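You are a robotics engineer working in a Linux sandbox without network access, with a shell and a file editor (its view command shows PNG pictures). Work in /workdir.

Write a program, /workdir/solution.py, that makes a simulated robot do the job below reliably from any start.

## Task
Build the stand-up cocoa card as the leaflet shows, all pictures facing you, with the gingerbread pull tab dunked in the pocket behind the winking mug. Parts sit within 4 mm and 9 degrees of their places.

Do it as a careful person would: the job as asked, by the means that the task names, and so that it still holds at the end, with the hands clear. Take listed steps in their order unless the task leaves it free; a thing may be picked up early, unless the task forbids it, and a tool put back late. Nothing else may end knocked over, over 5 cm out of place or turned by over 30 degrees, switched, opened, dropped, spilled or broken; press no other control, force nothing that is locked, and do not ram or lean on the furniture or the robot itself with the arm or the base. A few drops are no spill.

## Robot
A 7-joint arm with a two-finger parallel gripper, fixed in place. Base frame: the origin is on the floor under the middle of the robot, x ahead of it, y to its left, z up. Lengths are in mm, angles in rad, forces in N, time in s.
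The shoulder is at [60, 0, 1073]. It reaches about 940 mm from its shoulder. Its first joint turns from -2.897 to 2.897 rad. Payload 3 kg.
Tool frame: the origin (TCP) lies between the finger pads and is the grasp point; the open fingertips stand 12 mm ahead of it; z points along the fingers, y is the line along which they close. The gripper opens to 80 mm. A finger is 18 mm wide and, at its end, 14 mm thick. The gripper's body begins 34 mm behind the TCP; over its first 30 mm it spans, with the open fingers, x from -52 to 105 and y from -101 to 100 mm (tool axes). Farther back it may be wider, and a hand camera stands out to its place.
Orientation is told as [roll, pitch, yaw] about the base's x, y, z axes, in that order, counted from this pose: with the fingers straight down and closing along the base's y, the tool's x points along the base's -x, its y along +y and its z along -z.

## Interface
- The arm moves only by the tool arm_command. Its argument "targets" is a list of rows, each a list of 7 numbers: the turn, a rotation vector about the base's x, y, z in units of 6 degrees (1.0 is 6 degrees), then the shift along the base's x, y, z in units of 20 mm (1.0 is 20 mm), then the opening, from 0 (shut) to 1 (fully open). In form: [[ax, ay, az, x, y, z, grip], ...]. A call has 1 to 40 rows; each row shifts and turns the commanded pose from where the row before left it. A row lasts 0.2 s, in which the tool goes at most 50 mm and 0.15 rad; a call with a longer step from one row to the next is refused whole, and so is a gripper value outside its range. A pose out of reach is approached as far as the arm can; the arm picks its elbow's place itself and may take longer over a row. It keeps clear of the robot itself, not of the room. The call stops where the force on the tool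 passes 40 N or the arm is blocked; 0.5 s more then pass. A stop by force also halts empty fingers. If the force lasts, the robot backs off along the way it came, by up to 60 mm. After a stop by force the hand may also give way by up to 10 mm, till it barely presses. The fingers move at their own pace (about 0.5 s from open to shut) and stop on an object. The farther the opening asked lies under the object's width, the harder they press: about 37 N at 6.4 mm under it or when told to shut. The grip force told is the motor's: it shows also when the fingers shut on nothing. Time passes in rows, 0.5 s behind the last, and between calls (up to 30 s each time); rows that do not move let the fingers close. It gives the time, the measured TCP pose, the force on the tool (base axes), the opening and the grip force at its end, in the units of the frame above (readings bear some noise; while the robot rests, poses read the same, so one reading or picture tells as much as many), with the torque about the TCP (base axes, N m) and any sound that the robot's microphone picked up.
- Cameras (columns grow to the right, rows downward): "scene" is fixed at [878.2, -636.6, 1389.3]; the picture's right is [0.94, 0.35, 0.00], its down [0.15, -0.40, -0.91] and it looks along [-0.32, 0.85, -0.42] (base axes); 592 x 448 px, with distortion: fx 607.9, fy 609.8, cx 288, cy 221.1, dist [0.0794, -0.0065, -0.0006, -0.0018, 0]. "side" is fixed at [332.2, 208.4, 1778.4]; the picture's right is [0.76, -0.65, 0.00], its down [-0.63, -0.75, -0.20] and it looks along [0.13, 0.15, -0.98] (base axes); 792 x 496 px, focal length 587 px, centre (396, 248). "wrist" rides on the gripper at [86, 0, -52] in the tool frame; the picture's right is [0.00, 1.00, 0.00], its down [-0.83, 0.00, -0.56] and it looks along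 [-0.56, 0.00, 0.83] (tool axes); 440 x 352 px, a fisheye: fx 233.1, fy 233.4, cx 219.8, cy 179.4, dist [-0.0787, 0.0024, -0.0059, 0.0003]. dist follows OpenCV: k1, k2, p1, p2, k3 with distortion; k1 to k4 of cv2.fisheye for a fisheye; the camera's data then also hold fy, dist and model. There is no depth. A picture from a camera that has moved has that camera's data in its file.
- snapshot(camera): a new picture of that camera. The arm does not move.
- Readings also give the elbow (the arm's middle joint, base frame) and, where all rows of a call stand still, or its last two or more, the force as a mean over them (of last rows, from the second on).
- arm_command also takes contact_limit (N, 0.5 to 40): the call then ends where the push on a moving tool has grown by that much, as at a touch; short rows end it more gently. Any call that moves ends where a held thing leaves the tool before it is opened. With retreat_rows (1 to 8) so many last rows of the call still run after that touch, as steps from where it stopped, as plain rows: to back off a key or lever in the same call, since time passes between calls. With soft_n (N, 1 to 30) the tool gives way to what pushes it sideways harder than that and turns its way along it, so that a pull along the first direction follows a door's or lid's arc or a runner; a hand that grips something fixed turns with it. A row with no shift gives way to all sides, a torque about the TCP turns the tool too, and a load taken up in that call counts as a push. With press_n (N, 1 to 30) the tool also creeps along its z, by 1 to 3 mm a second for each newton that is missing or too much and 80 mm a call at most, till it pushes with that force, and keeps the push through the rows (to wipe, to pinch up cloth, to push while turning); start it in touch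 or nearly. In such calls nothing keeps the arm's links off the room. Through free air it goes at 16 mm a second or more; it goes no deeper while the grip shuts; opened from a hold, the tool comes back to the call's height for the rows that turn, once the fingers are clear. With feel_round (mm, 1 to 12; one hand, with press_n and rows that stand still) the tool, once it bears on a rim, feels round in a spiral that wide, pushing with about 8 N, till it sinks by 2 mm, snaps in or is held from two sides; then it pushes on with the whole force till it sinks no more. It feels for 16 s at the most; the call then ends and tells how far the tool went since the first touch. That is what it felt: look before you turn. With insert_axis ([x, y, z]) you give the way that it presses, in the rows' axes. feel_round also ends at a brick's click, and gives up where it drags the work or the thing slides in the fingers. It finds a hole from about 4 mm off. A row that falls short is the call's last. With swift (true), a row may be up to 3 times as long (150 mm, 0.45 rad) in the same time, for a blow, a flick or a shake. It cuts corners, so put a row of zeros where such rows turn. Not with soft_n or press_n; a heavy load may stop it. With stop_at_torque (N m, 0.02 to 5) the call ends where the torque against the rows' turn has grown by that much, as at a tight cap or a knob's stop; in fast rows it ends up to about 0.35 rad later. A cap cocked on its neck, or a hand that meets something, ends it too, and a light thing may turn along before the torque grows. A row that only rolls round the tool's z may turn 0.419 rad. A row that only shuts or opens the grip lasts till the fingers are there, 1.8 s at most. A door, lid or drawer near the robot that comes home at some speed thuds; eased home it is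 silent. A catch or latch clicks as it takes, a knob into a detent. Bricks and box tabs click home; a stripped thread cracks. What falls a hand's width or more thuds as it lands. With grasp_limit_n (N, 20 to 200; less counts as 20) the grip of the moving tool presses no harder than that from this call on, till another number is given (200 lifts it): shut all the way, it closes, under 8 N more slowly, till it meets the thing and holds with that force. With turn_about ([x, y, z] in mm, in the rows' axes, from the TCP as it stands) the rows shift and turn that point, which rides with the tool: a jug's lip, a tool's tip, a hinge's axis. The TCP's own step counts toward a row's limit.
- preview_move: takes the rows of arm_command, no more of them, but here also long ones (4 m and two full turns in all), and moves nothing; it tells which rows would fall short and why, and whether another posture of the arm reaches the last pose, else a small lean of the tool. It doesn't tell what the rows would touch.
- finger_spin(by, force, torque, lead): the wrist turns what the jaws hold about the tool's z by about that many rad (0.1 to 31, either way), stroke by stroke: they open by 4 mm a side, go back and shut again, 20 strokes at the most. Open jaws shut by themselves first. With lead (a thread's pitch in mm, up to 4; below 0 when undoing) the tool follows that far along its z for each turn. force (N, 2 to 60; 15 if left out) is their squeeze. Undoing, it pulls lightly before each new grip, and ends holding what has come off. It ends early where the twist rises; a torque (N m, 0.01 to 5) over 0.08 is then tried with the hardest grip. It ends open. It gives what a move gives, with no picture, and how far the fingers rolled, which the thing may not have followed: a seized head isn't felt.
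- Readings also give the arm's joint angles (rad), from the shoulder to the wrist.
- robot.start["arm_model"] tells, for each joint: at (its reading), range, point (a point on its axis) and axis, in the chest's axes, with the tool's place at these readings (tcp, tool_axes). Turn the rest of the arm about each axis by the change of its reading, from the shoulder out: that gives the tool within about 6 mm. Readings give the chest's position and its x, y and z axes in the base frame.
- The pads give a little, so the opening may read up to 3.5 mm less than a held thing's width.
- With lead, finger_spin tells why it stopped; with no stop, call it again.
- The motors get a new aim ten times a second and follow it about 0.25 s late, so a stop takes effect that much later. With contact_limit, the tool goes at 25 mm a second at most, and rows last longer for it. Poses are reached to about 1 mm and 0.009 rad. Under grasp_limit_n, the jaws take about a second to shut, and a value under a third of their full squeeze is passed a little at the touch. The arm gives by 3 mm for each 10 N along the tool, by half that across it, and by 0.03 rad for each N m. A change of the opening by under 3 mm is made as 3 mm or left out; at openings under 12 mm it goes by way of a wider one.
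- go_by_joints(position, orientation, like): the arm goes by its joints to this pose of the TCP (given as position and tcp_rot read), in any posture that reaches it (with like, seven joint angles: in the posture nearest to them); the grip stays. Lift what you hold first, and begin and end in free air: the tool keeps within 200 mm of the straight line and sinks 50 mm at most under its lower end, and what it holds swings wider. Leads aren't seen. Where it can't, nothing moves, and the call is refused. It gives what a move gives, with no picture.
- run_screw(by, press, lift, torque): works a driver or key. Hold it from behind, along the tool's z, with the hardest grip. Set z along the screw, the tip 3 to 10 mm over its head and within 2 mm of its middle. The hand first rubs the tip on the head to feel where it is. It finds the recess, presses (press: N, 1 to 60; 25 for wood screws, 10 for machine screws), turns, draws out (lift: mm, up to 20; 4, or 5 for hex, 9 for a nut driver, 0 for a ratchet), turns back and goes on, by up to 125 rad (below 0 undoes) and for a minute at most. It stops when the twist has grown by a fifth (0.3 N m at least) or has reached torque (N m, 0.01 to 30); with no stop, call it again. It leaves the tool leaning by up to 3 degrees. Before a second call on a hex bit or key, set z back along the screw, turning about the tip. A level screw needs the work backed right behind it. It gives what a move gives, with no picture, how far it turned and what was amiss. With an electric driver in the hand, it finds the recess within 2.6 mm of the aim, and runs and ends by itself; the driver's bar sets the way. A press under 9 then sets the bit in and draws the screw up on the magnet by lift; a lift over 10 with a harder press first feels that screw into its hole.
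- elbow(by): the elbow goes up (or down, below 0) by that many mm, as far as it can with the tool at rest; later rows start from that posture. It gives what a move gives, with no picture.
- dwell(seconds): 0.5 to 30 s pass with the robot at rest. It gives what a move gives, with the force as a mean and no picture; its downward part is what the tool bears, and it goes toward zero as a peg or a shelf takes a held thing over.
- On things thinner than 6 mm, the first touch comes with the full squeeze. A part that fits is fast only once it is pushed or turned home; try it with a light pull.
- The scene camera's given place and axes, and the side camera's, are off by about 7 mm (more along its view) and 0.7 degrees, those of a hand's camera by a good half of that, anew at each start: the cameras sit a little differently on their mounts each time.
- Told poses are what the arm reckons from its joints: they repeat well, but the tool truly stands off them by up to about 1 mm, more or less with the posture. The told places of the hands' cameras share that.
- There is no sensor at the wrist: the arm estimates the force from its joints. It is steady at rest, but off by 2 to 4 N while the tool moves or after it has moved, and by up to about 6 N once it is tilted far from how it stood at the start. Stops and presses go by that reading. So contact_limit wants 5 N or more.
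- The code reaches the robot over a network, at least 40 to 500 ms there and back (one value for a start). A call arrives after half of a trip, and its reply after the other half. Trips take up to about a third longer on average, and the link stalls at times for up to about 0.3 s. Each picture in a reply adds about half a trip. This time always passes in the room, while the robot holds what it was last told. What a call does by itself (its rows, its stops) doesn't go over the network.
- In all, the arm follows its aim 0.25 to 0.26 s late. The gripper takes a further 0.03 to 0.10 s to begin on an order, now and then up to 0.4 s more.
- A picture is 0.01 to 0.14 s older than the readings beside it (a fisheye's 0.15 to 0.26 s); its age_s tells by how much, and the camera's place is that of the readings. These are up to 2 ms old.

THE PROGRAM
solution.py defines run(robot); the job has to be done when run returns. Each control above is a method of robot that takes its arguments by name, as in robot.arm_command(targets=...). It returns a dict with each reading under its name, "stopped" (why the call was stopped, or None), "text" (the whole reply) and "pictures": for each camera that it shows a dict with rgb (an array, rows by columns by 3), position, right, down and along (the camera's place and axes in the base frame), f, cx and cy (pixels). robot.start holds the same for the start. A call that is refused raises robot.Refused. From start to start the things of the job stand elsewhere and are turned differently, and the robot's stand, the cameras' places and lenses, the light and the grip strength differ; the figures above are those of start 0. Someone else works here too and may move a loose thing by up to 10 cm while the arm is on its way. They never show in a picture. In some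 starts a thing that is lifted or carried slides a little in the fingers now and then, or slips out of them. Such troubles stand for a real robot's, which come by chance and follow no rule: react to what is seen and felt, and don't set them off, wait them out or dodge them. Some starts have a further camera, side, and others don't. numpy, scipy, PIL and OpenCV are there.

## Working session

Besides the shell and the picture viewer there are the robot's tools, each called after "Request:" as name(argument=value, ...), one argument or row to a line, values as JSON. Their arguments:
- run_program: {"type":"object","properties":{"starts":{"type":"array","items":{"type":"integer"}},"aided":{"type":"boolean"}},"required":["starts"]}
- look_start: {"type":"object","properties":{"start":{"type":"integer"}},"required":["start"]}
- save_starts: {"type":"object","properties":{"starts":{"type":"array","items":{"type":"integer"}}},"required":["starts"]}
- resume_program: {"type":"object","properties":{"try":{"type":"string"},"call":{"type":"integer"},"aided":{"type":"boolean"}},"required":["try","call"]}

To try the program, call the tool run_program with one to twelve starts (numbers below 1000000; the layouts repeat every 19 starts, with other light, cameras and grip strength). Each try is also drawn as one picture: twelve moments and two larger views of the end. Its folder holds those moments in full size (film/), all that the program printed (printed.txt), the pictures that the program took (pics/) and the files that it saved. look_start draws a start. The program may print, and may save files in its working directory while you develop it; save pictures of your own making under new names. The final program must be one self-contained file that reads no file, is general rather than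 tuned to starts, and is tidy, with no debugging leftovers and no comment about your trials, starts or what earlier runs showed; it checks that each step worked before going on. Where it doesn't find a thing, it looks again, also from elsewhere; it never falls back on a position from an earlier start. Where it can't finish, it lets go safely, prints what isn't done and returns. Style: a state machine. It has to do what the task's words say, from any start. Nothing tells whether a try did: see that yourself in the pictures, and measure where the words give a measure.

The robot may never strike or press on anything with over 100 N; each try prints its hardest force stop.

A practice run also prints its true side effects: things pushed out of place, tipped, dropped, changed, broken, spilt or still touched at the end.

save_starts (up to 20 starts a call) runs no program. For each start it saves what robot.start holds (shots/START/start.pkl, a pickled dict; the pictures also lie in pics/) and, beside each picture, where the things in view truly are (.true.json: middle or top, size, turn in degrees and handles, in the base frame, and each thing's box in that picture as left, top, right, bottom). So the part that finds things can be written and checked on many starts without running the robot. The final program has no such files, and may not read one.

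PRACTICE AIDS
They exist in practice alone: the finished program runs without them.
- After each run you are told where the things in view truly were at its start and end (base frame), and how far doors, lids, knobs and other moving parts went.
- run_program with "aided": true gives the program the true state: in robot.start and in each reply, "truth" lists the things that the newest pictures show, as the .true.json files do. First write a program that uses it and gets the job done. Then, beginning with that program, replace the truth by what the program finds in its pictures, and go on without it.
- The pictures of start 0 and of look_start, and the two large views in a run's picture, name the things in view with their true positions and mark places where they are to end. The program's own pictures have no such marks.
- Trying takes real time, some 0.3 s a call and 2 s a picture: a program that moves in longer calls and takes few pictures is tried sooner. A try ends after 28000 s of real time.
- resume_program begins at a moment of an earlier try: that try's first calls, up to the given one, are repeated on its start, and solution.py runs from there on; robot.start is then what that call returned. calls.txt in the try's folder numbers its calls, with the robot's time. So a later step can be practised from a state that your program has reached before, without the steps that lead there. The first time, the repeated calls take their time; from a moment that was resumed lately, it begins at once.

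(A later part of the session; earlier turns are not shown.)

View /workdir/v/a.png

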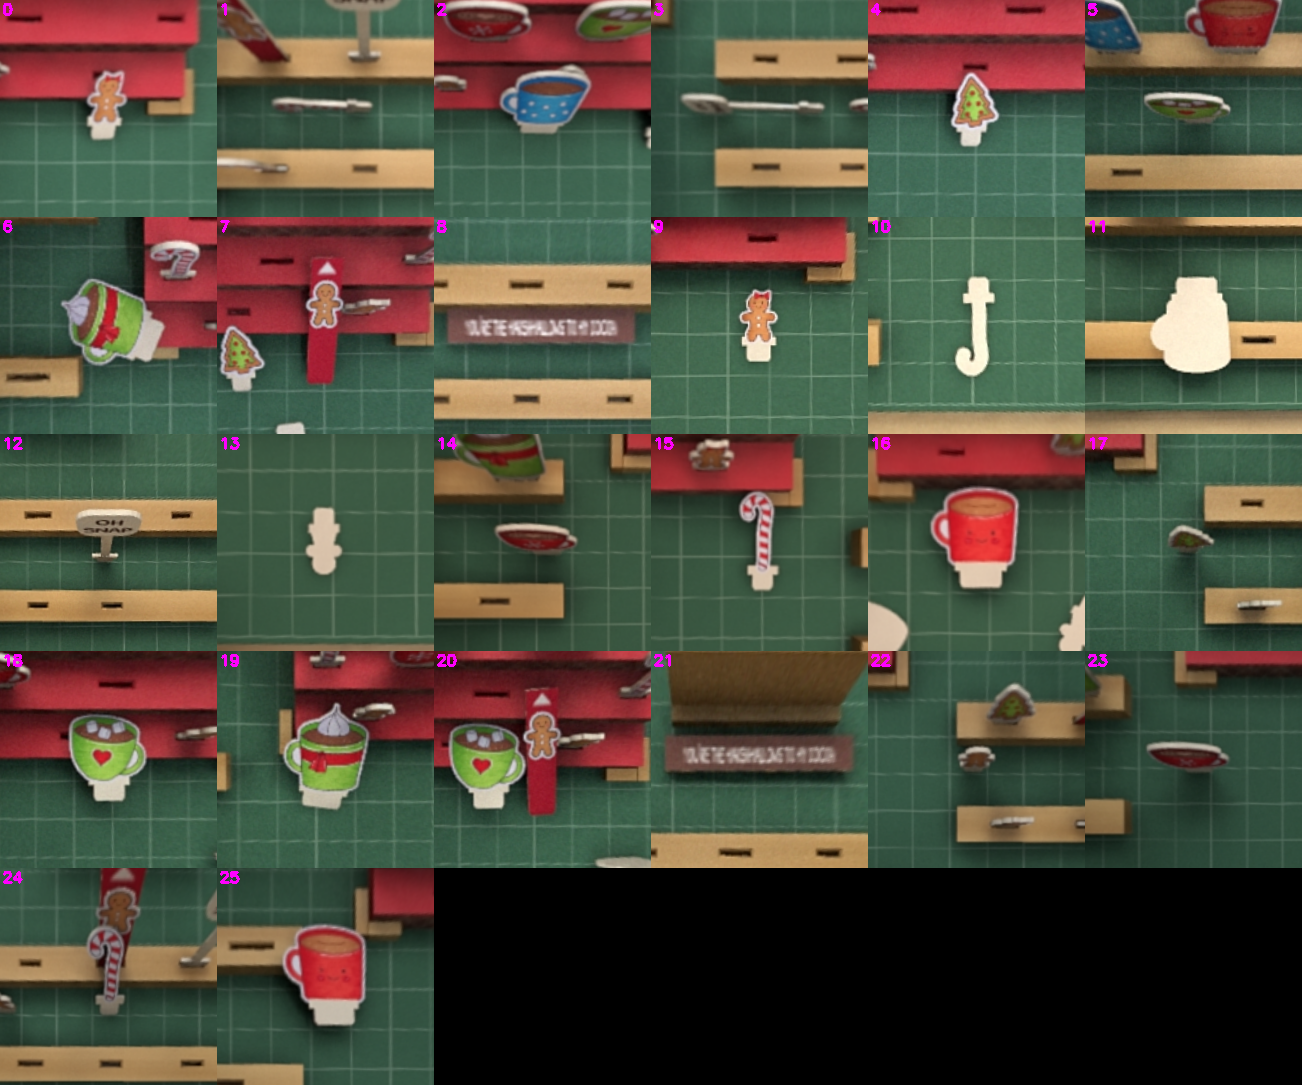

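```bash
cd /workdir && ls && wc -l src/*.py && cat src/a_head.py src/b_kit.py src/c_geom.py
```

```text
ba.py
build.py
cal4.pkl
cases.pkl
core.py
dev_drop.py
dev_ins.py
dev_log.py
dev_res.py
dev_shots.py
dev_survey.py
dev_trace.py
dev_wig.py
ds.py
ends.py
exp5.py
lg.py
lib.py
mkres.py
ortho.py
ov.py
ov2.py
pics
rp.py
runs
shots
solution.py
src
start0
sv.pkl
t1.py
t10.py
t11.py
t12.py
t13.py
t14.py
t15.py
t16.py
t17.py
t18.py
t19.py
t2.py
t20.py
t21.py
t3.py
t4.py
t5.py
t6.py
t7.py
t8.py
t9.py
tb.py
v
x1.py
x2.py
xlib.py
   17 src/a_head.py
  162 src/b_kit.py
   92 src/c_geom.py
  297 src/d_view.py
  130 src/e_parts.py
   55 src/f_arm.py
  119 src/g_plan.py
  459 src/h_job.py
 1331 total
"""Builds the stand-up cocoa card as its leaflet shows.

Places are told in the kit's frame, in mm: the origin lies on the green board under the middle
of the stepped base, u runs to the right as one faces the card, v runs away, z up. Poses are
4 x 4 matrices. Where the kit stands, and where each part stands in it, is found in pictures.
"""
import itertools
from collections import Counter
from dataclasses import dataclass
from enum import Enum, auto

import cv2
import numpy as np
from scipy.ndimage import gaussian_filter1d
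from scipy.optimize import linear_sum_assignment
from scipy.spatial.transform import Rotation

# --------------------------------------------------------------------------------------------
# The kit's make. Blocks are (u from, u to, v from, v to, z from, z to).
# --------------------------------------------------------------------------------------------

BOARD = (-389.2, 389.2, -194.5, 114.5, -11, 0)
TIERS = [(-114.5, 114.5, -51.2, -24.5, 0, 14), (-114.5, 114.5, -24.5, 2.4, 0, 28),
         (-114.5, 114.5, 2.4, 51.2, 0, 42)]
BRACKETS = [(u - 14, u + 14, v - 14, v + 14, 0, 7) for u in (-113, 113) for v in (-49, 49)]
CARD_RACKS = [(-375, -155, -161.2, -138.8, 0, 13), (-375, -155, -81.2, -58.8, 0, 13),
              (155, 375, -96.2, -73.8, 0, 13), (155, 375, -161.2, -138.8, 0, 13)]
BACKDROP_RACK = (-375, -145, 23.8, 46.2, 0, 13)
BANNER_STAND = (200, 300, -5, 15, 0, 5.4)
BANNER_BLADE = (200, 300, 4, 6, 0, 40)
FIXTURES = np.array(TIERS + BRACKETS + CARD_RACKS + [BACKDROP_RACK, BANNER_STAND, BANNER_BLADE])
LANE = -114     # the v of the free lane between the card racks

# The base's slots: the middle (u, v, z) and half of the length.
SLOTS = [(-72, -38, 14, 6.1), (-4, -38, 14, 6.2), (68, -38, 14, 7.2),
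         (-97, -11, 28, 6.3), (-48, -11, 28, 9), (20, -11, 28, 9), (100, -11, 28, 6.3),
         (-80, 16, 42, 12), (-12, 16, 42, 12), (56, 16, 42, 12), (97, 16, 42, 6.2),
         (-70, 43, 42, 15), (70, 43, 42, 15)]

# The shares of red and of green in each printed colour.
COLOURS = {"red": (0.68, 0.16), "pink": (0.54, 0.24), "brown": (0.51, 0.31), "green": (0.38, 0.47),
           "blue": (0.15, 0.39), "pale": (0.38, 0.34), "dull": (0.44, 0.30)}


@dataclass(eq=False)
class Part:
    """A flat part. Its own frame has its origin at the middle of the shoulder it stands on."""
    name: str
    place: tuple                # where the leaflet puts the shoulder
    outline: list               # (u, z) corners
    spots: list                 # (colour, u, z) of the print, to tell the part by
    shoulder: float             # half of the width just above the shoulder
    sunk: float = 9.5           # how deep it goes into, or over, what holds it
    pivot: float = -4.7         # the height about which it rocks there
    most_lean: float = 5.0      # the most that it may be leaned there without jamming
    host: str = None            # the part that holds it, if the base doesn't
    faces: tuple = (-1, 1)      # v of its front and back where it is gripped
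    pocket: list = None         # the outline of a pocket on its back
    foot: np.ndarray = None     # where the shoulder is now
    lean: float = 0.0           # degrees, top towards the viewer
    portrait: object = None     # the view that it was found in
    face: tuple = None          # its print as that view shows it, and where it does

    def pose_at(self, foot, lean):
        pivot = np.array([0, 0, self.pivot])
        return pose(foot + pivot, turn("x", lean)) @ pose(-pivot)

    @property
    def pose(self):
        return self.pose_at(self.foot, self.lean)

    @property
    def bounds(self):
        return np.min(self.outline, axis=0), np.max(self.outline, axis=0)

    @property
    def height(self):
        return self.bounds[1][1]

    @property
    def thickness(self):
        return self.faces[1] - self.faces[0]

    @property
    def sheet(self):
        """The v of its printed sheet."""
        return self.faces[0] + 1

    @property
    def lowest(self):
        """The z of its lowest edge."""
        return 0.0 if self.rides else -9.5

    @property
    def long(self):
        return self.shoulder > 20

    @property
    def rides(self):
        """Whether it sits over what holds it rather than in it."""
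        return self.pivot > 0

    def covers(self, spots, outline=None):
        """Which of these (u, z) lie on the part, or within an outline on it."""
        low, high = self.bounds
        mask = np.zeros(np.ceil((high - low) * 2 + 3).astype(int)[::-1], np.uint8)
        cv2.fillPoly(mask, [np.round(((outline or self.outline) - low) * 2 + 1).astype(np.int32)], 1)
        cell = np.clip(np.round((spots - low) * 2 + 1), 0, np.array(mask.shape[::-1]) - 1)
        return mask[cell[..., 1].astype(int), cell[..., 0].astype(int)] > 0

    def rim(self):
        """Points along the outline, in the part's frame."""
        corners = np.insert(np.array(self.outline, float), 1, 0, axis=1)
        return np.vstack([np.linspace(a, b, int(np.linalg.norm(b - a) / 2) + 1, endpoint=False)
                          for a, b in zip(corners, np.roll(corners, -1, axis=0))])

    def points(self):
        """Points all over the part, in its own frame."""
        low, high = self.bounds
        inner = mesh(np.arange(low[0], high[0], 8), [0], np.arange(0, high[1], 8)).reshape(-1, 3)
        points = np.vstack([self.rim(), inner[self.covers(inner[:, ::2])]])
        return np.vstack([points + (0, v, 0) for v in {self.sheet, self.faces[1] - 1}])

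    def block(self, where):
        """A block round the part at a pose."""
        points = apply(where, self.points())
        return grown(np.column_stack([points.min(axis=0), points.max(axis=0)]), 1)[0]


def leaflet_parts():
    """The parts, in the order of the leaflet's steps."""
    def mirrored(right):
        return right + [(-u, z) for u, z in reversed(right)]

    figure = [(9, 0), (6, 12), (10, 15), (10, 19), (6, 21), (6.5, 26)]
    cane = [(9, 0), (9, 4), (4, 5), (4, 40), (1, 46), (-5, 48), (-11, 46), (-14, 39), (-10, 33),
            (-4, 33), (-4, 5), (-9, 4), (-9, 0)]
    cane_spots = [("pale", -6, 2), ("pale", 6, 2), ("dull", 0, 20), ("pink", -7, 42)]
    mug = [(-19, 35), (-26, 31), (-26, 21), (-18, 13), (-17, 4), (-14, 0), (14, 0), (19, 5)]
    return [
        Part("gingerbread man", (-72, -38, 14), mirrored(figure + [(3, 30)]),
             [("brown", -3, 9), ("brown", 3, 9), ("brown", -1, 25), ("brown", 2, 25)], 9),
        Part("tree biscuit", (-4, -38, 14),
             [(9, 0), (9, 4), (15, 10), (6, 26), (-2, 35), (-7, 26), (-12, 5), (-9, 0)],
             [("green", 0, 9), ("green", -1, 15), ("green", -1, 20), ("brown", 9, 10)], 9),
        Part("gingerbread girl", (68, -38, 14), mirrored(figure + [(5, 32)]),
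             [("brown", -3, 9), ("brown", 3, 9), ("pink", -1, 28.5), ("pink", 4, 28)], 9.8),
        Part("snowflake cup", (-48, -11, 28),
             [(10, 0), (10, 4), (20, 14), (15, 34), (8, 39), (-6, 41), (-17, 40), (-21, 35),
              (-19, 12), (-10, 0)],
             [("red", -15, 20), ("red", 5, 18), ("red", 2, 9), ("brown", -10, 31)], 12),
        Part("marshmallow cup", (20, -11, 28),
             [(11, 0), (11, 4), (21, 14), (17, 34), (9, 39), (-6, 41), (-19, 40), (-23, 35),
              (-20, 12), (-11, 0)],
             [("green", -14, 17), ("green", 6, 17), ("green", -3, 7), ("red", -4, 17)], 12),
        Part("left candy cane", (-97, -11, 28), cane, cane_spots, 9),
        Part("right candy cane", (100, -11, 28), cane, cane_spots, 9),
        Part("cream topped mug", (-80, 16, 42),
             mug + [(19, 43), (4, 47), (-2, 56), (-8, 47), (-20, 41)],
             [("green", -8, 8), ("green", 8, 12), ("red", 6, 23), ("pale", -1, 42)], 15),
        Part("dotted mug", (-12, 16, 42), mug + [(19, 42), (10, 46), (-8, 47), (-18, 43)],
             [("blue", -6, 17), ("blue", 5, 17), ("blue", 0, 7), ("brown", 0, 36)], 15),
        Part("winking mug", (56, 16, 42), mug + [(20, 43), (10, 47), (-8, 48), (-19, 44)],
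             [("red", -10, 10), ("red", 10, 10), ("red", 12, 28), ("brown", 0, 39)], 15,
             most_lean=2.0, faces=(-1, 7.2), pocket=mirrored([(14, 6), (14, 38)])),
        Part("pull tab", (56, 19.5, 57.5), mirrored([(8.5, 0), (8.5, 70)]),
             [("red", 0, 7), ("red", 0, 20), ("brown", 0, 41), ("brown", 0, 49)], 8.5,
             sunk=32, host="winking mug"),
        Part("speech bubble", (97, 16, 42),
             mirrored([(9, 0), (9, 4), (3, 5), (3, 46), (12, 47), (15, 52), (15, 66), (10, 70)]),
             [("pale", 0, 14), ("pale", 0, 30), ("pale", -10, 62), ("pale", 10, 62)], 9),
        Part("backdrop", (0, 43, 42), mirrored([(114.3, 0), (114.3, 91.5)]),
             [("red", u, 12) for u in (-100, -50, 0, 50, 100)], 114.3),
        Part("banner", (-52, 43.4, 115.5), mirrored([(55, 0), (55, 20)]),
             [("dull", u, 3) for u in (-48, -24, 0, 24, 48)], 55,
             sunk=18, pivot=12, most_lean=6.0, host="backdrop", faces=(-3.5, 3.5)),
    ]


# --------------------------------------------------------------------------------------------
# Geometry
# --------------------------------------------------------------------------------------------

invert = np.linalg.inv


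def pose(position=(0, 0, 0), rotation=np.eye(3)):
    matrix = np.eye(4)
    matrix[:3, :3], matrix[:3, 3] = rotation, position
    return matrix


def turn(axis, degrees):
    return Rotation.from_euler(axis, degrees, degrees=True).as_matrix()


def nudge(change):
    """The pose of a small shift (mm) and turn (mrad)."""
    return pose(change[:3], Rotation.from_rotvec(np.asarray(change[3:]) / 1000).as_matrix())


def apply(matrix, points):
    return np.asarray(points) @ matrix[:3, :3].T + matrix[:3, 3]


def shifted(matrix, by):
    return pose(by) @ matrix


def blend(start, end, share):
    swing = Rotation.from_matrix(end[:3, :3] @ start[:3, :3].T).as_rotvec()
    return pose(start[:3, 3] + share * (end - start)[:3, 3],
                Rotation.from_rotvec(share * swing).as_matrix() @ start[:3, :3])


def mesh(*axes):
    return np.stack(np.meshgrid(*axes, indexing="ij"), axis=-1).astype(float)


def hand_pose(position, tilt=0.0, lean=0.0, yaw=0.0):
    """Fingers down and closing along v, the camera on the right (at yaw -90, in front).

    Tilt swings the hand to the left of its fingertips, lean swings it towards the viewer.
    """
    return pose(position, turn("zyx", [yaw, -tilt, lean]) @ np.diag([1.0, -1.0, -1.0]))


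def hand_blocks(opening):
    """Blocks round the fingers, the body and the camera's housing, in the tool's frame."""
    half = opening / 2
    fingers = []
    for x, inner, outer, back, front in ((9, 0, 14, -7, 12), (10, 0, 20, -14, -7),
                                         (11, 8, 26, -34, -14)):
        fingers += [(-x, x, half + inner, half + outer, back, front),
                    (-x, x, -half - outer, -half - inner, back, front)]
    body = [(-32, 32, -101, 101, -100, -34), (-52, 0, -40, 40, -130, -34)]
    return np.array(fingers + body + [(30, 108, -25, 25, -100, -34)], float)


def grown(blocks, by):
    return np.reshape(blocks, (-1, 6)) + np.tile([-by, by], 3)


def hidden(points, eye, blocks):
    """Which points have one of the blocks between them and the eye."""
    way = eye - points
    way[np.abs(way) < 1e-9] = 1e-9
    near = (blocks[None, :, 0::2] - points[:, None]) / way[:, None]
    far = (blocks[None, :, 1::2] - points[:, None]) / way[:, None]
    enters, leaves = np.minimum(near, far).max(axis=2), np.maximum(near, far).min(axis=2)
    return ((enters < leaves) & (leaves > 0.002) & (enters < 1)).any(axis=1)


def gap(points, blocks):
    """The least distance from the points to the blocks; below zero where one lies inside."""
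    if not len(points):
        return np.inf
    beyond = np.maximum(blocks[None, :, 0::2] - points[:, None],
                        points[:, None] - blocks[None, :, 1::2])
    return (np.linalg.norm(np.maximum(beyond, 0), axis=2)
            + np.minimum(beyond.max(axis=2), 0)).min()


def summit(values, index):
    """The index of a peak, refined by the parabola through its neighbours (along the last axis)."""
    index = np.clip(index, 1, values.shape[-1] - 2)
    before, at, after = (np.take_along_axis(values, np.asarray(index + k)[..., None], -1)[..., 0]
                         for k in (-1, 0, 1))
    return index + np.clip((before - after) / (2 * np.minimum(before - 2 * at + after, -1e-9)), -1, 1)
```

```bash
cd /workdir && cat src/d_view.py src/e_parts.py
```

```text
# --------------------------------------------------------------------------------------------
# Pictures
# --------------------------------------------------------------------------------------------

class View:
    """A picture with its camera's lens and told pose (base frame)."""

    def __init__(self, picture, opening=None):
        self.rgb = np.asarray(picture["rgb"], np.float32)
        axes = np.column_stack([picture["right"], picture["down"], picture["along"]])
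        self.told = pose(picture["position"], Rotation.from_matrix(axes).as_matrix())
        self.focus = np.array([picture["f"], picture.get("fy", picture["f"])])
        self.centre = np.array([picture["cx"], picture["cy"]])
        self.dist = picture.get("dist", np.zeros(5))
        self.fisheye = picture.get("model") == "fisheye"
        self.opening = opening      # of the fingers, for a picture of the hand's camera
        self.drift = np.zeros(6)    # how the tool truly stood off its told pose
        self.kit = None             # the kit's pose as this picture shows it
        self.screens = np.zeros((0, 6))     # blocks round the parts that were in the way

    def pixels(self, points):
        """Where points, given in the camera's frame, show."""
        k, flat = self.dist, points[..., :2]
        if self.fisheye:
            radius = np.linalg.norm(flat, axis=-1, keepdims=True) + 1e-9
            angle = np.minimum(np.arctan2(radius, points[..., 2:]), 1.3)
            flat = flat / radius * angle * np.polyval([k[3], k[2], k[1], k[0], 1], angle ** 2)
        else:
            flat = np.clip(flat / np.maximum(points[..., 2:], 1e-3), -1.5, 1.5)
            square = (flat ** 2).sum(axis=-1, keepdims=True)
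            skew = np.array([k[3], k[2]])
            flat = (flat * (np.polyval([k[4], k[1], k[0], 1], square) + 2 * (flat @ skew)[..., None])
                    + skew * square)
        return flat * self.focus + self.centre

    def shows(self, pixels):
        inside = ((pixels > 4) & (pixels < np.array(self.rgb.shape[1::-1]) - 5)).all(axis=-1)
        if self.fisheye:
            inside &= np.linalg.norm((pixels - self.centre) / self.focus, axis=-1) < 0.87
        return inside

    def colours(self, pixels):
        """The colours at a two-dimensional array of pixels."""
        return cv2.remap(self.rgb, pixels.astype(np.float32), None, cv2.INTER_LINEAR,
                         borderMode=cv2.BORDER_REPLICATE)


def shares(rgb):
    """The shares of red and of green in colours."""
    return (rgb[..., :2] + 1) / (rgb.sum(axis=-1, keepdims=True) + 3)


def board_stencil(yaw, cell):
    """What a plan of the turned kit should show: (green, red) weights about its origin."""
    span = np.arange(-470, 470 + cell / 2, cell)
    spots = mesh(span, span) @ turn("z", yaw)[:2, :2]

    def within(blocks, by=0.0):
        return np.any([((spots > block[0:4:2]) & (spots < block[1:4:2])).all(axis=-1)
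                       for block in grown(blocks, by)], axis=0)

    board = within(BOARD)
    green = 1.0 * (board & ~within(FIXTURES, 8)) - within(FIXTURES) - (within(BOARD, 30) & ~board)
    red = 2.0 * within(TIERS) - 0.5 * (within(TIERS, 25) & ~within(TIERS))
    return np.dstack([green, red]).astype(np.float32)


def search_board(views, cameras, middle, spread, heights, yaws, cell):
    """Matches the kit's plan to the views laid flat. Gives the kit's pose and a score up to 1."""
    span = np.arange(-470 - spread, 470 + spread + cell / 2, cell)
    stencils = [board_stencil(yaw, cell) for yaw in yaws]
    best_score, best = -np.inf, None
    for height in heights:
        ground = mesh(middle[0] + span, middle[1] + span, [height])[:, :, 0]
        plan, count = np.zeros(ground.shape[:2] + (2,), np.float32), 0
        for view, camera in zip(views, cameras):
            pixels = view.pixels(apply(invert(camera), ground))
            seen = view.shows(pixels)
            if view.fisheye:
                seen &= pixels[..., 1] < view.centre[1] + 0.2 * view.focus[1]
            red, green = np.moveaxis(shares(view.colours(pixels)), -1, 0)
            plan += seen[..., None] * np.clip(np.dstack([green - red - 0.03, red - 0.53]) / 0.03, -1, 1)
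            count = count + seen
        plan /= np.sqrt(np.maximum(count, 1), dtype=np.float32)[..., None]
        for yaw, stencil in zip(yaws, stencils):
            scores = cv2.matchTemplate(plan, stencil, cv2.TM_CCORR) / np.abs(stencil).sum()
            cell_index = np.unravel_index(scores.argmax(), scores.shape)
            place = np.asarray(middle[:2]) - spread + np.array(cell_index) * cell
            faces_robot = place @ turn("z", yaw)[:2, 1] > 0
            if faces_robot and scores.max() > best_score:
                best_score, best = scores.max(), pose([*place, height], turn("z", yaw))
    return best, best_score


STEP, RIDGE, DARK = range(3)    # a change of colour, a pale line, the outline of a dark patch


def line_points(lines, spacing):
    """Points along (start, end, kind) lines, with the line's direction and kind at each."""
    points, directions, kinds = [], [], []
    for start, end, kind in lines:
        way = np.subtract(end, start)
        count = max(int(np.linalg.norm(way) / spacing), 3)
        points.append(np.linspace(start, end, count + 2)[1:-1])
        directions.append(np.tile(way / np.linalg.norm(way), (count, 1)))
        kinds += [kind] * count
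    return np.vstack(points), np.vstack(directions), np.array(kinds)


def top_edges(block, kind):
    """The right, front, left and back edge of a block's top."""
    left, right, front, back, _, top = block
    corners = [(right, back, top), (right, front, top), (left, front, top), (left, back, top)]
    return [(start, end, kind) for start, end in zip(corners, corners[1:] + corners[:1])]


def board_lines():
    """The board's ruling, and the top edges of the board and of its racks."""
    lines = [((u, -190, 0), (u, 110, 0), RIDGE) for u in range(-375, 376, 25)]
    lines += [((-375, v, 0), (375, v, 0), RIDGE) for v in range(-190, 111, 25)]
    for block in [BOARD, BANNER_STAND] + CARD_RACKS:
        lines += top_edges(block, STEP)
    return line_points(lines, 4.5)


def base_lines():
    """The edges of the base's steps and slots."""
    lines = top_edges(TIERS[-1], STEP)
    for block in TIERS[:-1]:
        lines += top_edges(block, STEP)[:3]
    for u, v, z, half in SLOTS:
        lines += top_edges((u - half - 0.5, u + half + 0.5, v - 1.5, v + 1.5, 0, z - 0.5), DARK)[:3]
    return line_points(lines, 3)


def pad_lines(opening):
    """The tips and backs of the black finger pads in the tool's frame."""
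    lines = []
    for side in (1, -1):
        for edge in (((1.5, 9.4), (8, 9.4)), ((9, 8), (9, -5))):
            ends = [(8.2, side * (opening / 2 + y), z) for y, z in edge]
            lines.append((*ends[::side], DARK))
    return line_points(lines, 0.8)


def find_lines(view, points, directions, kinds, reach):
    """Looks up to reach pixels across lines (camera's frame) for where they truly show.

    Gives which were found, their pixels, and the direction across them.
    """
    pixels = view.pixels(points)
    along = view.pixels(points + directions / 2) - pixels
    along /= np.linalg.norm(along, axis=1, keepdims=True) + 1e-9
    across = along @ np.array([[0.0, 1.0], [-1.0, 0.0]])
    offsets = np.arange(-reach - 4, reach + 4.1, 0.5)
    spots = pixels[:, None] + across[:, None] * offsets[:, None]
    profile = np.mean([view.colours(spots + along[:, None] * k) for k in (-1.5, 0, 1.5)], axis=0)
    grey = profile.mean(axis=2)
    slope = gaussian_filter1d(profile, 1.6, axis=1, order=1)
    strength = np.choose(kinds[:, None], [
        2 * np.linalg.norm(slope, axis=2),
        -24 * gaussian_filter1d(grey, 2.2, axis=1, order=2, mode="nearest", truncate=6),
        -4 * slope.mean(axis=2) * (np.roll(grey, -4, axis=1) < 1.6 * grey.min(axis=1, keepdims=True) + 25)])
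    best = np.where(np.abs(offsets) <= reach, strength, -np.inf).argmax(axis=1)
    offset = offsets[0] + 0.5 * summit(strength, best)
    found = (strength[np.arange(len(best)), best] > 5) & (np.abs(offset) <= reach)
    found &= (kinds != RIDGE) | (profile[..., 1] > 1.05 * profile[..., 0]).all(axis=1)
    return found, (pixels + across * offset[:, None])[found], across[found]


# How far a fit may expect each thing to be off, in mm and mrad: the tool at each view (six
# numbers), the camera on its mount (six), and the kit (u, v, z, turn).
TOOL_DOUBT, SURE = [0.6] * 3 + [1.5] * 3, [0] * 6
CALIBRATING = TOOL_DOUBT + [4, 4, 8, 8, 8, 8] + [50, 50, 50, 50]
FINDING_AGAIN = TOOL_DOUBT + SURE + [50, 50, 5, 50]
FOLLOWING_BOARD = TOOL_DOUBT + SURE + [3, 3, 0, 8]
FOLLOWING_BASE = SURE + SURE + [1, 1, 0, 5]


class Sight:
    """Knows where the kit stands and how the hand's camera sits, by fitting lines to views."""

    def __init__(self, mount):
        self.mount = mount              # the camera's told pose in the tool's frame
        self.mount_error = np.zeros(6)
        self.kit = None                 # the kit's pose in the base frame
        self.board, self.base = board_lines(), base_lines()

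    @property
    def eye(self):
        return self.mount @ nudge(self.mount_error)

    def tool(self, view):
        """The tool's true pose at a fitted view, in the kit's frame."""
        return invert(view.kit) @ view.told @ invert(self.mount) @ nudge(view.drift)

    def camera(self, view):
        return self.tool(view) @ self.eye

    def visible(self, view, points, blocks=()):
        """Which points of the kit's frame the view shows, past the hand and these blocks."""
        camera = self.camera(view)
        seen = view.shows(view.pixels(apply(invert(camera), points)))
        hand = grown(hand_blocks(view.opening)[:-1], 2)
        seen[seen] = ~hidden(apply(invert(self.tool(view)), points[seen]), self.eye[:3, 3], hand)
        seen[seen] = ~hidden(points[seen], camera[:3, 3], grown(blocks, 0))
        return seen

    def colours(self, view, points):
        return view.colours(view.pixels(apply(invert(self.camera(view)), points)))

    def _matches(self, view, lines, reach, with_pads):
        """Lists (points, whether they ride with the tool, pixels found, direction across)."""
        camera = self.camera(view)
        use = np.linalg.norm(lines[0] - camera[:3, 3], axis=1) < max(260, 1.6 * camera[2, 3])
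        use[use] = self.visible(view, lines[0][use], np.vstack([grown(FIXTURES, -1), view.screens]))
        sets = [([item[use] for item in lines], False, invert(camera))] if use.any() else []
        if with_pads:
            sets.append((pad_lines(view.opening), True, invert(self.eye)))
        matches = []
        for (points, directions, kinds), rides, to_camera in sets:
            found, pixels, across = find_lines(view, apply(to_camera, points),
                                               directions @ to_camera[:3, :3].T, kinds, reach)
            matches.append((points[found], rides, pixels, across))
        return matches, use.sum()

    def _misses(self, view, matches, change):
        """Pixels by which the matches are missed after a change of (drift, mount, kit)."""
        eye = self.mount @ nudge(self.mount_error + change[6:12])
        kit = view.kit @ nudge([*change[12:15], 0, 0, change[15]])
        camera = invert(kit) @ view.told @ invert(self.mount) @ nudge(view.drift + change[:6]) @ eye
        return np.concatenate([np.zeros(0)] + [
            ((view.pixels(apply(invert(eye if rides else camera), points)) - pixels) * across).sum(axis=1)
            for points, rides, pixels, across in matches])

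    def _fit(self, views, lines, reaches, doubt):
        """Fits what is in doubt. Gives the share of the lines in view found where they belong."""
        free, count = np.flatnonzero(doubt), len(views)
        doubts = np.r_[doubt[:6] * count, doubt[6:]] + 1e-6
        moved = np.zeros(4)
        for reach in reaches:
            matches, expected = zip(*(self._matches(view, lines, reach, any(doubt[6:12])) for view in views))
            for _ in range(3):
                state = np.r_[np.ravel([view.drift for view in views]), self.mount_error, moved]
                normal, pull = np.diag(doubts ** -2), state / doubts ** 2 * (doubts > 1e-3)
                hits = 0
                for k, view in enumerate(views):
                    misses = self._misses(view, matches[k], np.zeros(16))
                    slopes = np.column_stack([(self._misses(view, matches[k], 0.01 * unit) - misses) / 0.01
                                              for unit in np.eye(16)[free]])
                    weights = (1 + (misses / (0.25 * reach)) ** 2) ** -2
                    own = np.r_[6 * k:6 * k + 6, 6 * count:len(state)][free]
                    normal[np.ix_(own, own)] += slopes.T @ (slopes * weights[:, None])
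                    pull[own] += slopes.T @ (weights * misses)
                    hits += (np.abs(misses) < 0.7).sum()
                step = -np.linalg.solve(normal, pull)
                self.mount_error, moved = self.mount_error + step[-10:-4], moved + step[-4:]
                for k, view in enumerate(views):
                    view.drift = view.drift + step[6 * k:6 * k + 6]
                    view.kit = view.kit @ nudge([*step[-4:-1], 0, 0, step[-1]])
        return hits / max(sum(expected), 1)

    def fit_kit(self, views, reaches, doubt):
        """Fits the kit's pose, and the mount if in doubt, to views. Tells whether they agree."""
        for view in views:
            view.kit = self.kit
        lines = [np.concatenate(pair) for pair in zip(self.board, self.base)]
        agreement = self._fit(views, lines, reaches, doubt)
        self.kit = views[0].kit
        return agreement > 0.5

    def follow(self, view, at_base):
        """Fits the kit's pose to a view, and tells whether it's still about where it was.

        The board slides easily and the base has some play on it, so at the base its own edges count.
        """
        view.kit = self.kit
        if self._fit([view], self.board, (8, 5, 3, 2), FOLLOWING_BOARD) < 0.45:
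            return False
        if at_base:
            self._fit([view], self.base, (6, 4, 2), FOLLOWING_BASE)
        self.kit = view.kit
        return True

    def find_fingers(self, views):
        """Shifts the mount so that the dark pads lie about where they show."""
        shifts = mesh(np.arange(-11, 12), np.arange(-11, 12), np.arange(-20, 21, 2)).reshape(-1, 3)
        score = -0.0005 * (shifts ** 2).sum(axis=1)
        for view in views:
            points, directions, _ = pad_lines(view.opening)
            for sign in (1, -1):
                beside = apply(invert(self.mount), points + sign * np.cross((1.2, 0, 0), directions))
                grey = view.colours(view.pixels(beside - shifts[:, None])).mean(axis=2)
                score += sign * np.log(grey + 10).mean(axis=1)
        self.mount_error = np.r_[shifts[score.argmax()], 0, 0, 0]


# --------------------------------------------------------------------------------------------
# Finding and measuring the parts
# --------------------------------------------------------------------------------------------

GRAIN = 0.5     # mm per cell of a picture laid into a part's plane


def elevation(sight, view, plane, us, zs, blocks=()):
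    """The view laid into the u-z plane of a pose: colours by (u, z), and which of them show."""
    points = apply(plane, mesh(us, [0], zs)[:, 0])
    seen = sight.visible(view, points.reshape(-1, 3), blocks)
    return sight.colours(view, points), seen.reshape(points.shape[:2])


def likeness(part, picture, seen, zs):
    """For each u of a rack's elevation: how much it looks as if the part stood there, 0 to 1,
    and how sharply both ends of its shoulder show."""
    cells = np.arange(len(picture))

    def at(values, u):
        return np.interp(cells + u / GRAIN, cells, values, left=0, right=0)

    smooth = np.clip(shares(cv2.GaussianBlur(picture, None, 1 / GRAIN)), (0.15, 0.16), 0.68)
    fits = []
    for colour, u, z in part.spots:
        row = np.searchsorted(zs, z)
        fit = np.exp(-((smooth[:, row] - COLOURS[colour]) ** 2).sum(axis=1) / (2 * 0.08 ** 2))
        fits.append(at(np.where(seen[:, row], fit, 0.5), u))
    band = np.abs(zs - 10) < 7 if part.long else np.abs(zs) < 1.6
    slope = gaussian_filter1d(np.log(picture[:, band].mean(axis=1) + 20), 1 / GRAIN, axis=0, order=1)
    steps = np.linalg.norm(slope, axis=1) * seen[:, band].all(axis=1) / GRAIN
    left, right = at(steps, -part.shoulder), at(steps, part.shoulder)
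    print_fit = (np.mean(fits, axis=0) + np.min(fits, axis=0)) / 2
    return print_fit * np.tanh(np.minimum(left, right) / 0.06), left + right


def find_parts(sight, rows, parts):
    """Sets the foot of each part that is found along the rows: (u from, u to, v, z, views)."""
    stands = []
    for left, right, v, z, views in rows:
        us, zs = np.arange(left - 30, right + 30, GRAIN), np.arange(-3, 70, GRAIN)
        nearest = np.argmin([np.abs(us - sight.camera(view)[0, 3]) for view in views], axis=0)
        plane = pose((0, v + parts[0].sheet, z))
        pictures = [elevation(sight, view, plane, us, zs) for view in views]
        scores, sharpness = np.array([
            np.choose(nearest, [likeness(part, *picture, zs) for picture in pictures])
            for part in parts]).transpose(1, 0, 2)
        best = scores.max(axis=0) * (us > left) * (us < right)
        while best.max() > 0.2:
            off = np.abs(us - us[best.argmax()])
            cells = summit(sharpness, (sharpness * (off <= 3)).argmax(axis=1))
            stands.append((scores[:, off <= 3].max(axis=1), us[0] + cells * GRAIN, v, z,
                           views[nearest[best.argmax()]]))
            best[off < 18] = 0
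    for part in parts:
        part.foot = None
    scores = np.reshape([stand[0] for stand in stands], (-1, len(parts)))
    for stand, k in zip(*linear_sum_assignment(scores, maximize=True)):
        _, us, v, z, view = stands[stand]
        if scores[stand, k] > 0.35:
            parts[k].foot, parts[k].lean = np.array([us[k], v, z]), 0.0
            parts[k].portrait, parts[k].face = view, None
    return scores


def paleness(sight, view, points):
    """How much points look like the cut edge of card, which is white or, in shade, grey."""
    colours = sight.colours(view, points) + 10
    return np.log(colours.min(axis=-1) ** 1.3 / colours.max(axis=-1))


def measure_lean(sight, view, part):
    """The lean at which the part's cut edge lies in a view from above; None if nowhere.

    The edge is paler than what lies beyond it; on its other side a face may show, pale or not.
    """
    eye = sight.camera(view)[:3, 3]
    rim = part.rim() + (0, part.sheet, 0)
    outwards = np.cross((0, -1, 0), rim - np.roll(rim, -1, axis=0))
    towards_eye = apply(invert(part.pose), eye) - rim
    rim = rim[((outwards * towards_eye).sum(axis=1) > 0) & (rim[:, 2] > part.height / 2)]
    leans = np.arange(-9, 9.1, 0.2)
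    poses = [part.pose_at(part.foot, lean) for lean in leans]
    points = np.stack([apply(where, rim) for where in poses])
    eyes = np.array([apply(invert(where), eye) for where in poses])
    back_shows = np.clip(eyes[:, 1:2] * part.height / eyes[:, 2:] / 2, -1, 1)
    seen = sight.visible(view, points.reshape(-1, 3)).reshape(points.shape[:2])
    front, edge, back = (paleness(sight, view, points + (0, v, 0)) for v in (-2.3, 0, 2.3))
    beyond = (front * (1 + back_shows) + back * (1 - back_shows)) / 2
    ridge = ((edge - beyond) * seen).sum(axis=1) / max(seen.sum(axis=1).max(), 1)
    ridge = gaussian_filter1d(ridge, 120 / part.height)
    if ridge.max() < 0.15:
        return None
    return leans[0] + 0.2 * summit(ridge, ridge.argmax())


def face_plane(part):
    return part.pose @ pose((0, part.sheet, 0))


def face_grid(part, margin=0):
    low, high = part.bounds
    return (np.arange(low[0] - margin, high[0] + margin + GRAIN / 2, GRAIN),
            np.arange(-margin, high[1] + 2 + margin + GRAIN / 2, GRAIN))


def learn_face(sight, part):
    us, zs = face_grid(part)
    picture, seen = elevation(sight, part.portrait, face_plane(part), us, zs)
    part.face = picture, seen & (part.covers(mesh(us, zs)) | part.covers(mesh(us, zs - 1.5)))


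def match_face(sight, view, part, blocks, margin=14):
    """How far (u, z) the part's print lies off where it's thought to be, and how well it matches."""
    template, mask = part.face
    picture, seen = elevation(sight, view, face_plane(part), *face_grid(part, margin), blocks)
    edge = int(margin / GRAIN)
    mask = mask & seen[edge:edge + len(mask), edge:edge + mask.shape[1]]
    if mask.sum() * GRAIN ** 2 < 100:
        return np.zeros(2), 0.0
    picture, template = (cv2.GaussianBlur(np.sqrt(item), None, 0.6 / GRAIN) for item in (picture, template))
    scores = np.nan_to_num(cv2.matchTemplate(picture, template, cv2.TM_CCOEFF_NORMED,
                                             mask=mask.astype(np.uint8)), posinf=0, neginf=0)
    i, j = np.unravel_index(scores.argmax(), scores.shape)
    if part.long:
        i, j = edge, scores[edge].argmax()
        return np.array([0, summit(scores[i], j) * GRAIN - margin]), scores[i, j]
    return np.array([summit(scores[:, j], i), summit(scores[i], j)]) * GRAIN - margin, scores.max()
```

```bash
cd /workdir && cat src/f_arm.py src/g_plan.py
```

```text
# --------------------------------------------------------------------------------------------
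# The arm
# --------------------------------------------------------------------------------------------

class Arm:
    """Moves the tool in straight lines between poses of the base frame."""

    def __init__(self, robot):
        self.robot = robot
        self.reading = robot.start
        self.aim = self.pose
        self.opening = self.width
        self.shoulder = np.add(robot.start["chest position"], robot.start["arm_model"]["point"][1])

    @property
    def pose(self):
        rotation = Rotation.from_euler("xyz", self.reading["tcp_rot"]).as_matrix()
        return pose(self.reading["position"], rotation @ np.diag([-1.0, 1.0, -1.0]))

    @property
    def width(self):
        return self.reading["width"]

    def move(self, target, opening=None, pace=35.0, rest=0, **options):
        """Goes at pace mm a row, then rests for some rows. Tells whether it got there."""
        if opening is not None:
            self.opening = opening
        swing = Rotation.from_matrix(target[:3, :3] @ self.aim[:3, :3].T).as_rotvec()
        shift = target[:3, 3] - self.aim[:3, 3]
        count = min(int(max(np.linalg.norm(shift) / pace, np.linalg.norm(swing) / 0.12)) + 1, 40 - rest)
        grip = min(self.opening / 80, 1.0)
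        row = np.r_[np.degrees(swing) / 6 / count, shift / 20 / count, grip].tolist()
        self.reading = self.robot.arm_command(targets=[row] * count + [[0] * 6 + [grip]] * rest, **options)
        astray = not options and np.linalg.norm((self.pose - target)[:3, 3]) > 3
        self.aim = self.pose if self.reading["stopped"] or astray else target
        return not self.reading["stopped"]

    def feel_in(self, way):
        """Presses lightly along a way and feels round for an opening."""
        self.move(self.aim, rest=2, press_n=4, feel_round=3, insert_axis=np.asarray(way).tolist())
        self.aim = self.pose

    def set_grip(self, opening, **options):
        self.move(self.aim, opening, rest=3, **options)

    def view(self, camera="wrist"):
        return View(self.robot.snapshot(camera=camera)["pictures"][camera], self.width)

    def slack(self, tool):
        """How many mm short of full stretch the arm is with the tool at this pose."""
        wrist = apply(tool, (0, 0, -207)) - self.shoulder
        along = wrist @ tool[:3, 2]
        return 719 - np.hypot(np.sqrt(wrist @ wrist - along ** 2) - 88, along)


# --------------------------------------------------------------------------------------------
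# Planning grips and ways
# --------------------------------------------------------------------------------------------

@dataclass
class Grip:
    hold: np.ndarray    # the tool's pose in the part's frame
    take_lean: float    # how the part leans as it is drawn out
    put_lean: float     # and as it is put in


def taking_opening(part, lean):
    """An opening that goes round the part however it rocks, for a grip at this lean."""
    return part.thickness + 7 + 2 * (part.height - part.pivot) * np.radians(6 + abs(lean))


class Room:
    """What the hand has to keep clear of, and how far the arm reaches; in the kit's frame."""

    def __init__(self, arm, kit, parts):
        self.arm, self.kit = arm, kit
        tops = [mesh(np.linspace(left, right, int((right - left) / 6) + 2),
                     np.linspace(front, back, int((back - front) / 6) + 2), [top]).reshape(-1, 3)
                for left, right, front, back, _, top in FIXTURES]
        self.points = np.vstack(tops + [apply(part.pose, part.points()) for part in parts])

    def slack(self, tool):
        return self.arm.slack(self.kit @ tool)

    def reachable(self, tool):
        """The pose, leaned towards the robot about the fingertips if it's too far as it is."""
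        for lean in range(0, 31):
            leaned = pose(tool[:3, 3], turn("x", lean) @ tool[:3, :3])
            if self.slack(leaned) > 7:
                break
        return leaned

    def clearance(self, frame, blocks):
        """How far blocks, given in a frame, stay from everything."""
        corners = apply(frame, blocks[:, list(itertools.product((0, 1), (2, 3), (4, 5)))])
        points = apply(invert(frame), self.points)
        for axis in (2, 0, 1):
            points = points[(points[:, axis] > blocks[:, 2 * axis].min() - 13)
                            & (points[:, axis] < blocks[:, 2 * axis + 1].max() + 13)]
        return min(gap(points, blocks) - 1, corners[..., 2].min(), 12)

    def hand_clearance(self, tool, opening, astride=False):
        """Astride lets something other than the part stand between the fingers."""
        between = [] if astride else [(-9, 9, -opening / 2, opening / 2, -7, 12)]
        return self.clearance(tool, np.vstack([hand_blocks(opening)] + between))

    def way(self, start, end, opening, part=None, hold=None):
        """Poses to go up to, across to and down to, with the hand and the part that it holds."""
        def clear(tool):
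            if part is not None:
                low, high = part.bounds
                block = [low[0], high[0], *part.faces, part.lowest - 6.5, high[1]]
                if self.clearance(tool @ invert(hold), np.array([block])) < 10:
                    return False
            return self.hand_clearance(tool, opening) > 10

        count = int(np.linalg.norm((end - start)[:3, 3]) / 15) + 8
        for height in np.arange(max(start[2, 3], end[2, 3]), 400, 10):
            up, over = (self.reachable(shifted(tool, (0, 0, height - tool[2, 3]))) for tool in (start, end))
            if all(clear(blend(up, over, share)) for share in np.linspace(0, 1, count)):
                break
        return [up, over, end]

    def plan_grip(self, part, goal):
        """The best grip that takes the part from where it stands to the goal, or None."""
        def strain(hold, foot, lean, opening):
            tool = part.pose_at(foot, lean) @ hold
            slack = min(self.slack(tool), self.slack(shifted(tool, (0, 0, part.sunk + 10))))
            clearance = self.hand_clearance(tool, opening, part.rides) if slack > 4 else 0
            if clearance < 1:
                return np.inf
            return (lean / 4) ** 2 + 3 * (max(14 - slack, 0) / 10) ** 2 + 3 * (max(4.5 - clearance, 0) / 3.5) ** 2

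        def best_lean(hold, foot, opening_for):
            best = np.inf, 0.0
            for lean in np.arange(part.most_lean + 0.1):
                if (lean / 4) ** 2 < best[0]:
                    best = min(best, (strain(hold, foot, lean, opening_for(lean)), lean))
            return best

        best_cost, best = 14.0, None
        own = part.rim()
        for cost, hold in grip_choices(part):
            if cost >= best_cost:
                break
            if gap(apply(invert(hold), own), hand_blocks(0)[-3:]) < 4:
                continue
            taking, take_lean = best_lean(hold, part.foot, lambda lean: taking_opening(part, lean))
            if cost + taking < best_cost:
                putting, put_lean = best_lean(hold, goal, lambda lean: part.thickness + 8)
                if cost + taking + putting < best_cost:
                    best_cost, best = cost + taking + putting, Grip(hold, take_lean, put_lean)
        return best


def grip_choices(part):
    """Lists (cost, tool's pose in the part's frame): first those that hold well and stand straight."""
    low, high = part.bounds
    across = np.linspace(low[0] - 4, high[0] + 4, min(int((high[0] - low[0]) / 3) + 3, 25))
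    places = mesh(across, np.arange(high[1] - 15, high[1] + 7, 1.0)).reshape(-1, 2)
    pad = mesh(np.arange(-7.5, 7.6, 1.5), [0], np.arange(-5, 11.1, 1.6)).reshape(-1, 3)
    choices = []
    for tilt in (0, 6, -6, 12, -12, 18, 24, 30, 36, 43, 50):
        spots = places[:, None] + apply(hand_pose((0, 0, 0), tilt), pad)[:, ::2]
        area, area_if_slid = (2.4 * part.covers(spots + (0, slide), part.pocket).sum(axis=1) for slide in (0, 7))
        costs = (5 * np.maximum(1 - area / 170, 0) + 3 * np.maximum(1 - area_if_slid / 110, 0)
                 + abs(tilt) / 20 + np.abs(places[:, 0]) / 60 + (high[1] - places[:, 1]) / 100)
        tips = places[:, 1] + apply(hand_pose((0, 0, 0), tilt), [(-9, 0, 12), (9, 0, 12)])[:, 2].min()
        fit = (area > 45) & (tips > 5)
        choices += [(cost, hand_pose((u, np.mean(part.faces), z), tilt))
                    for cost, (u, z) in zip(costs[fit], places[fit])]
    return sorted(choices, key=lambda choice: choice[0])
```

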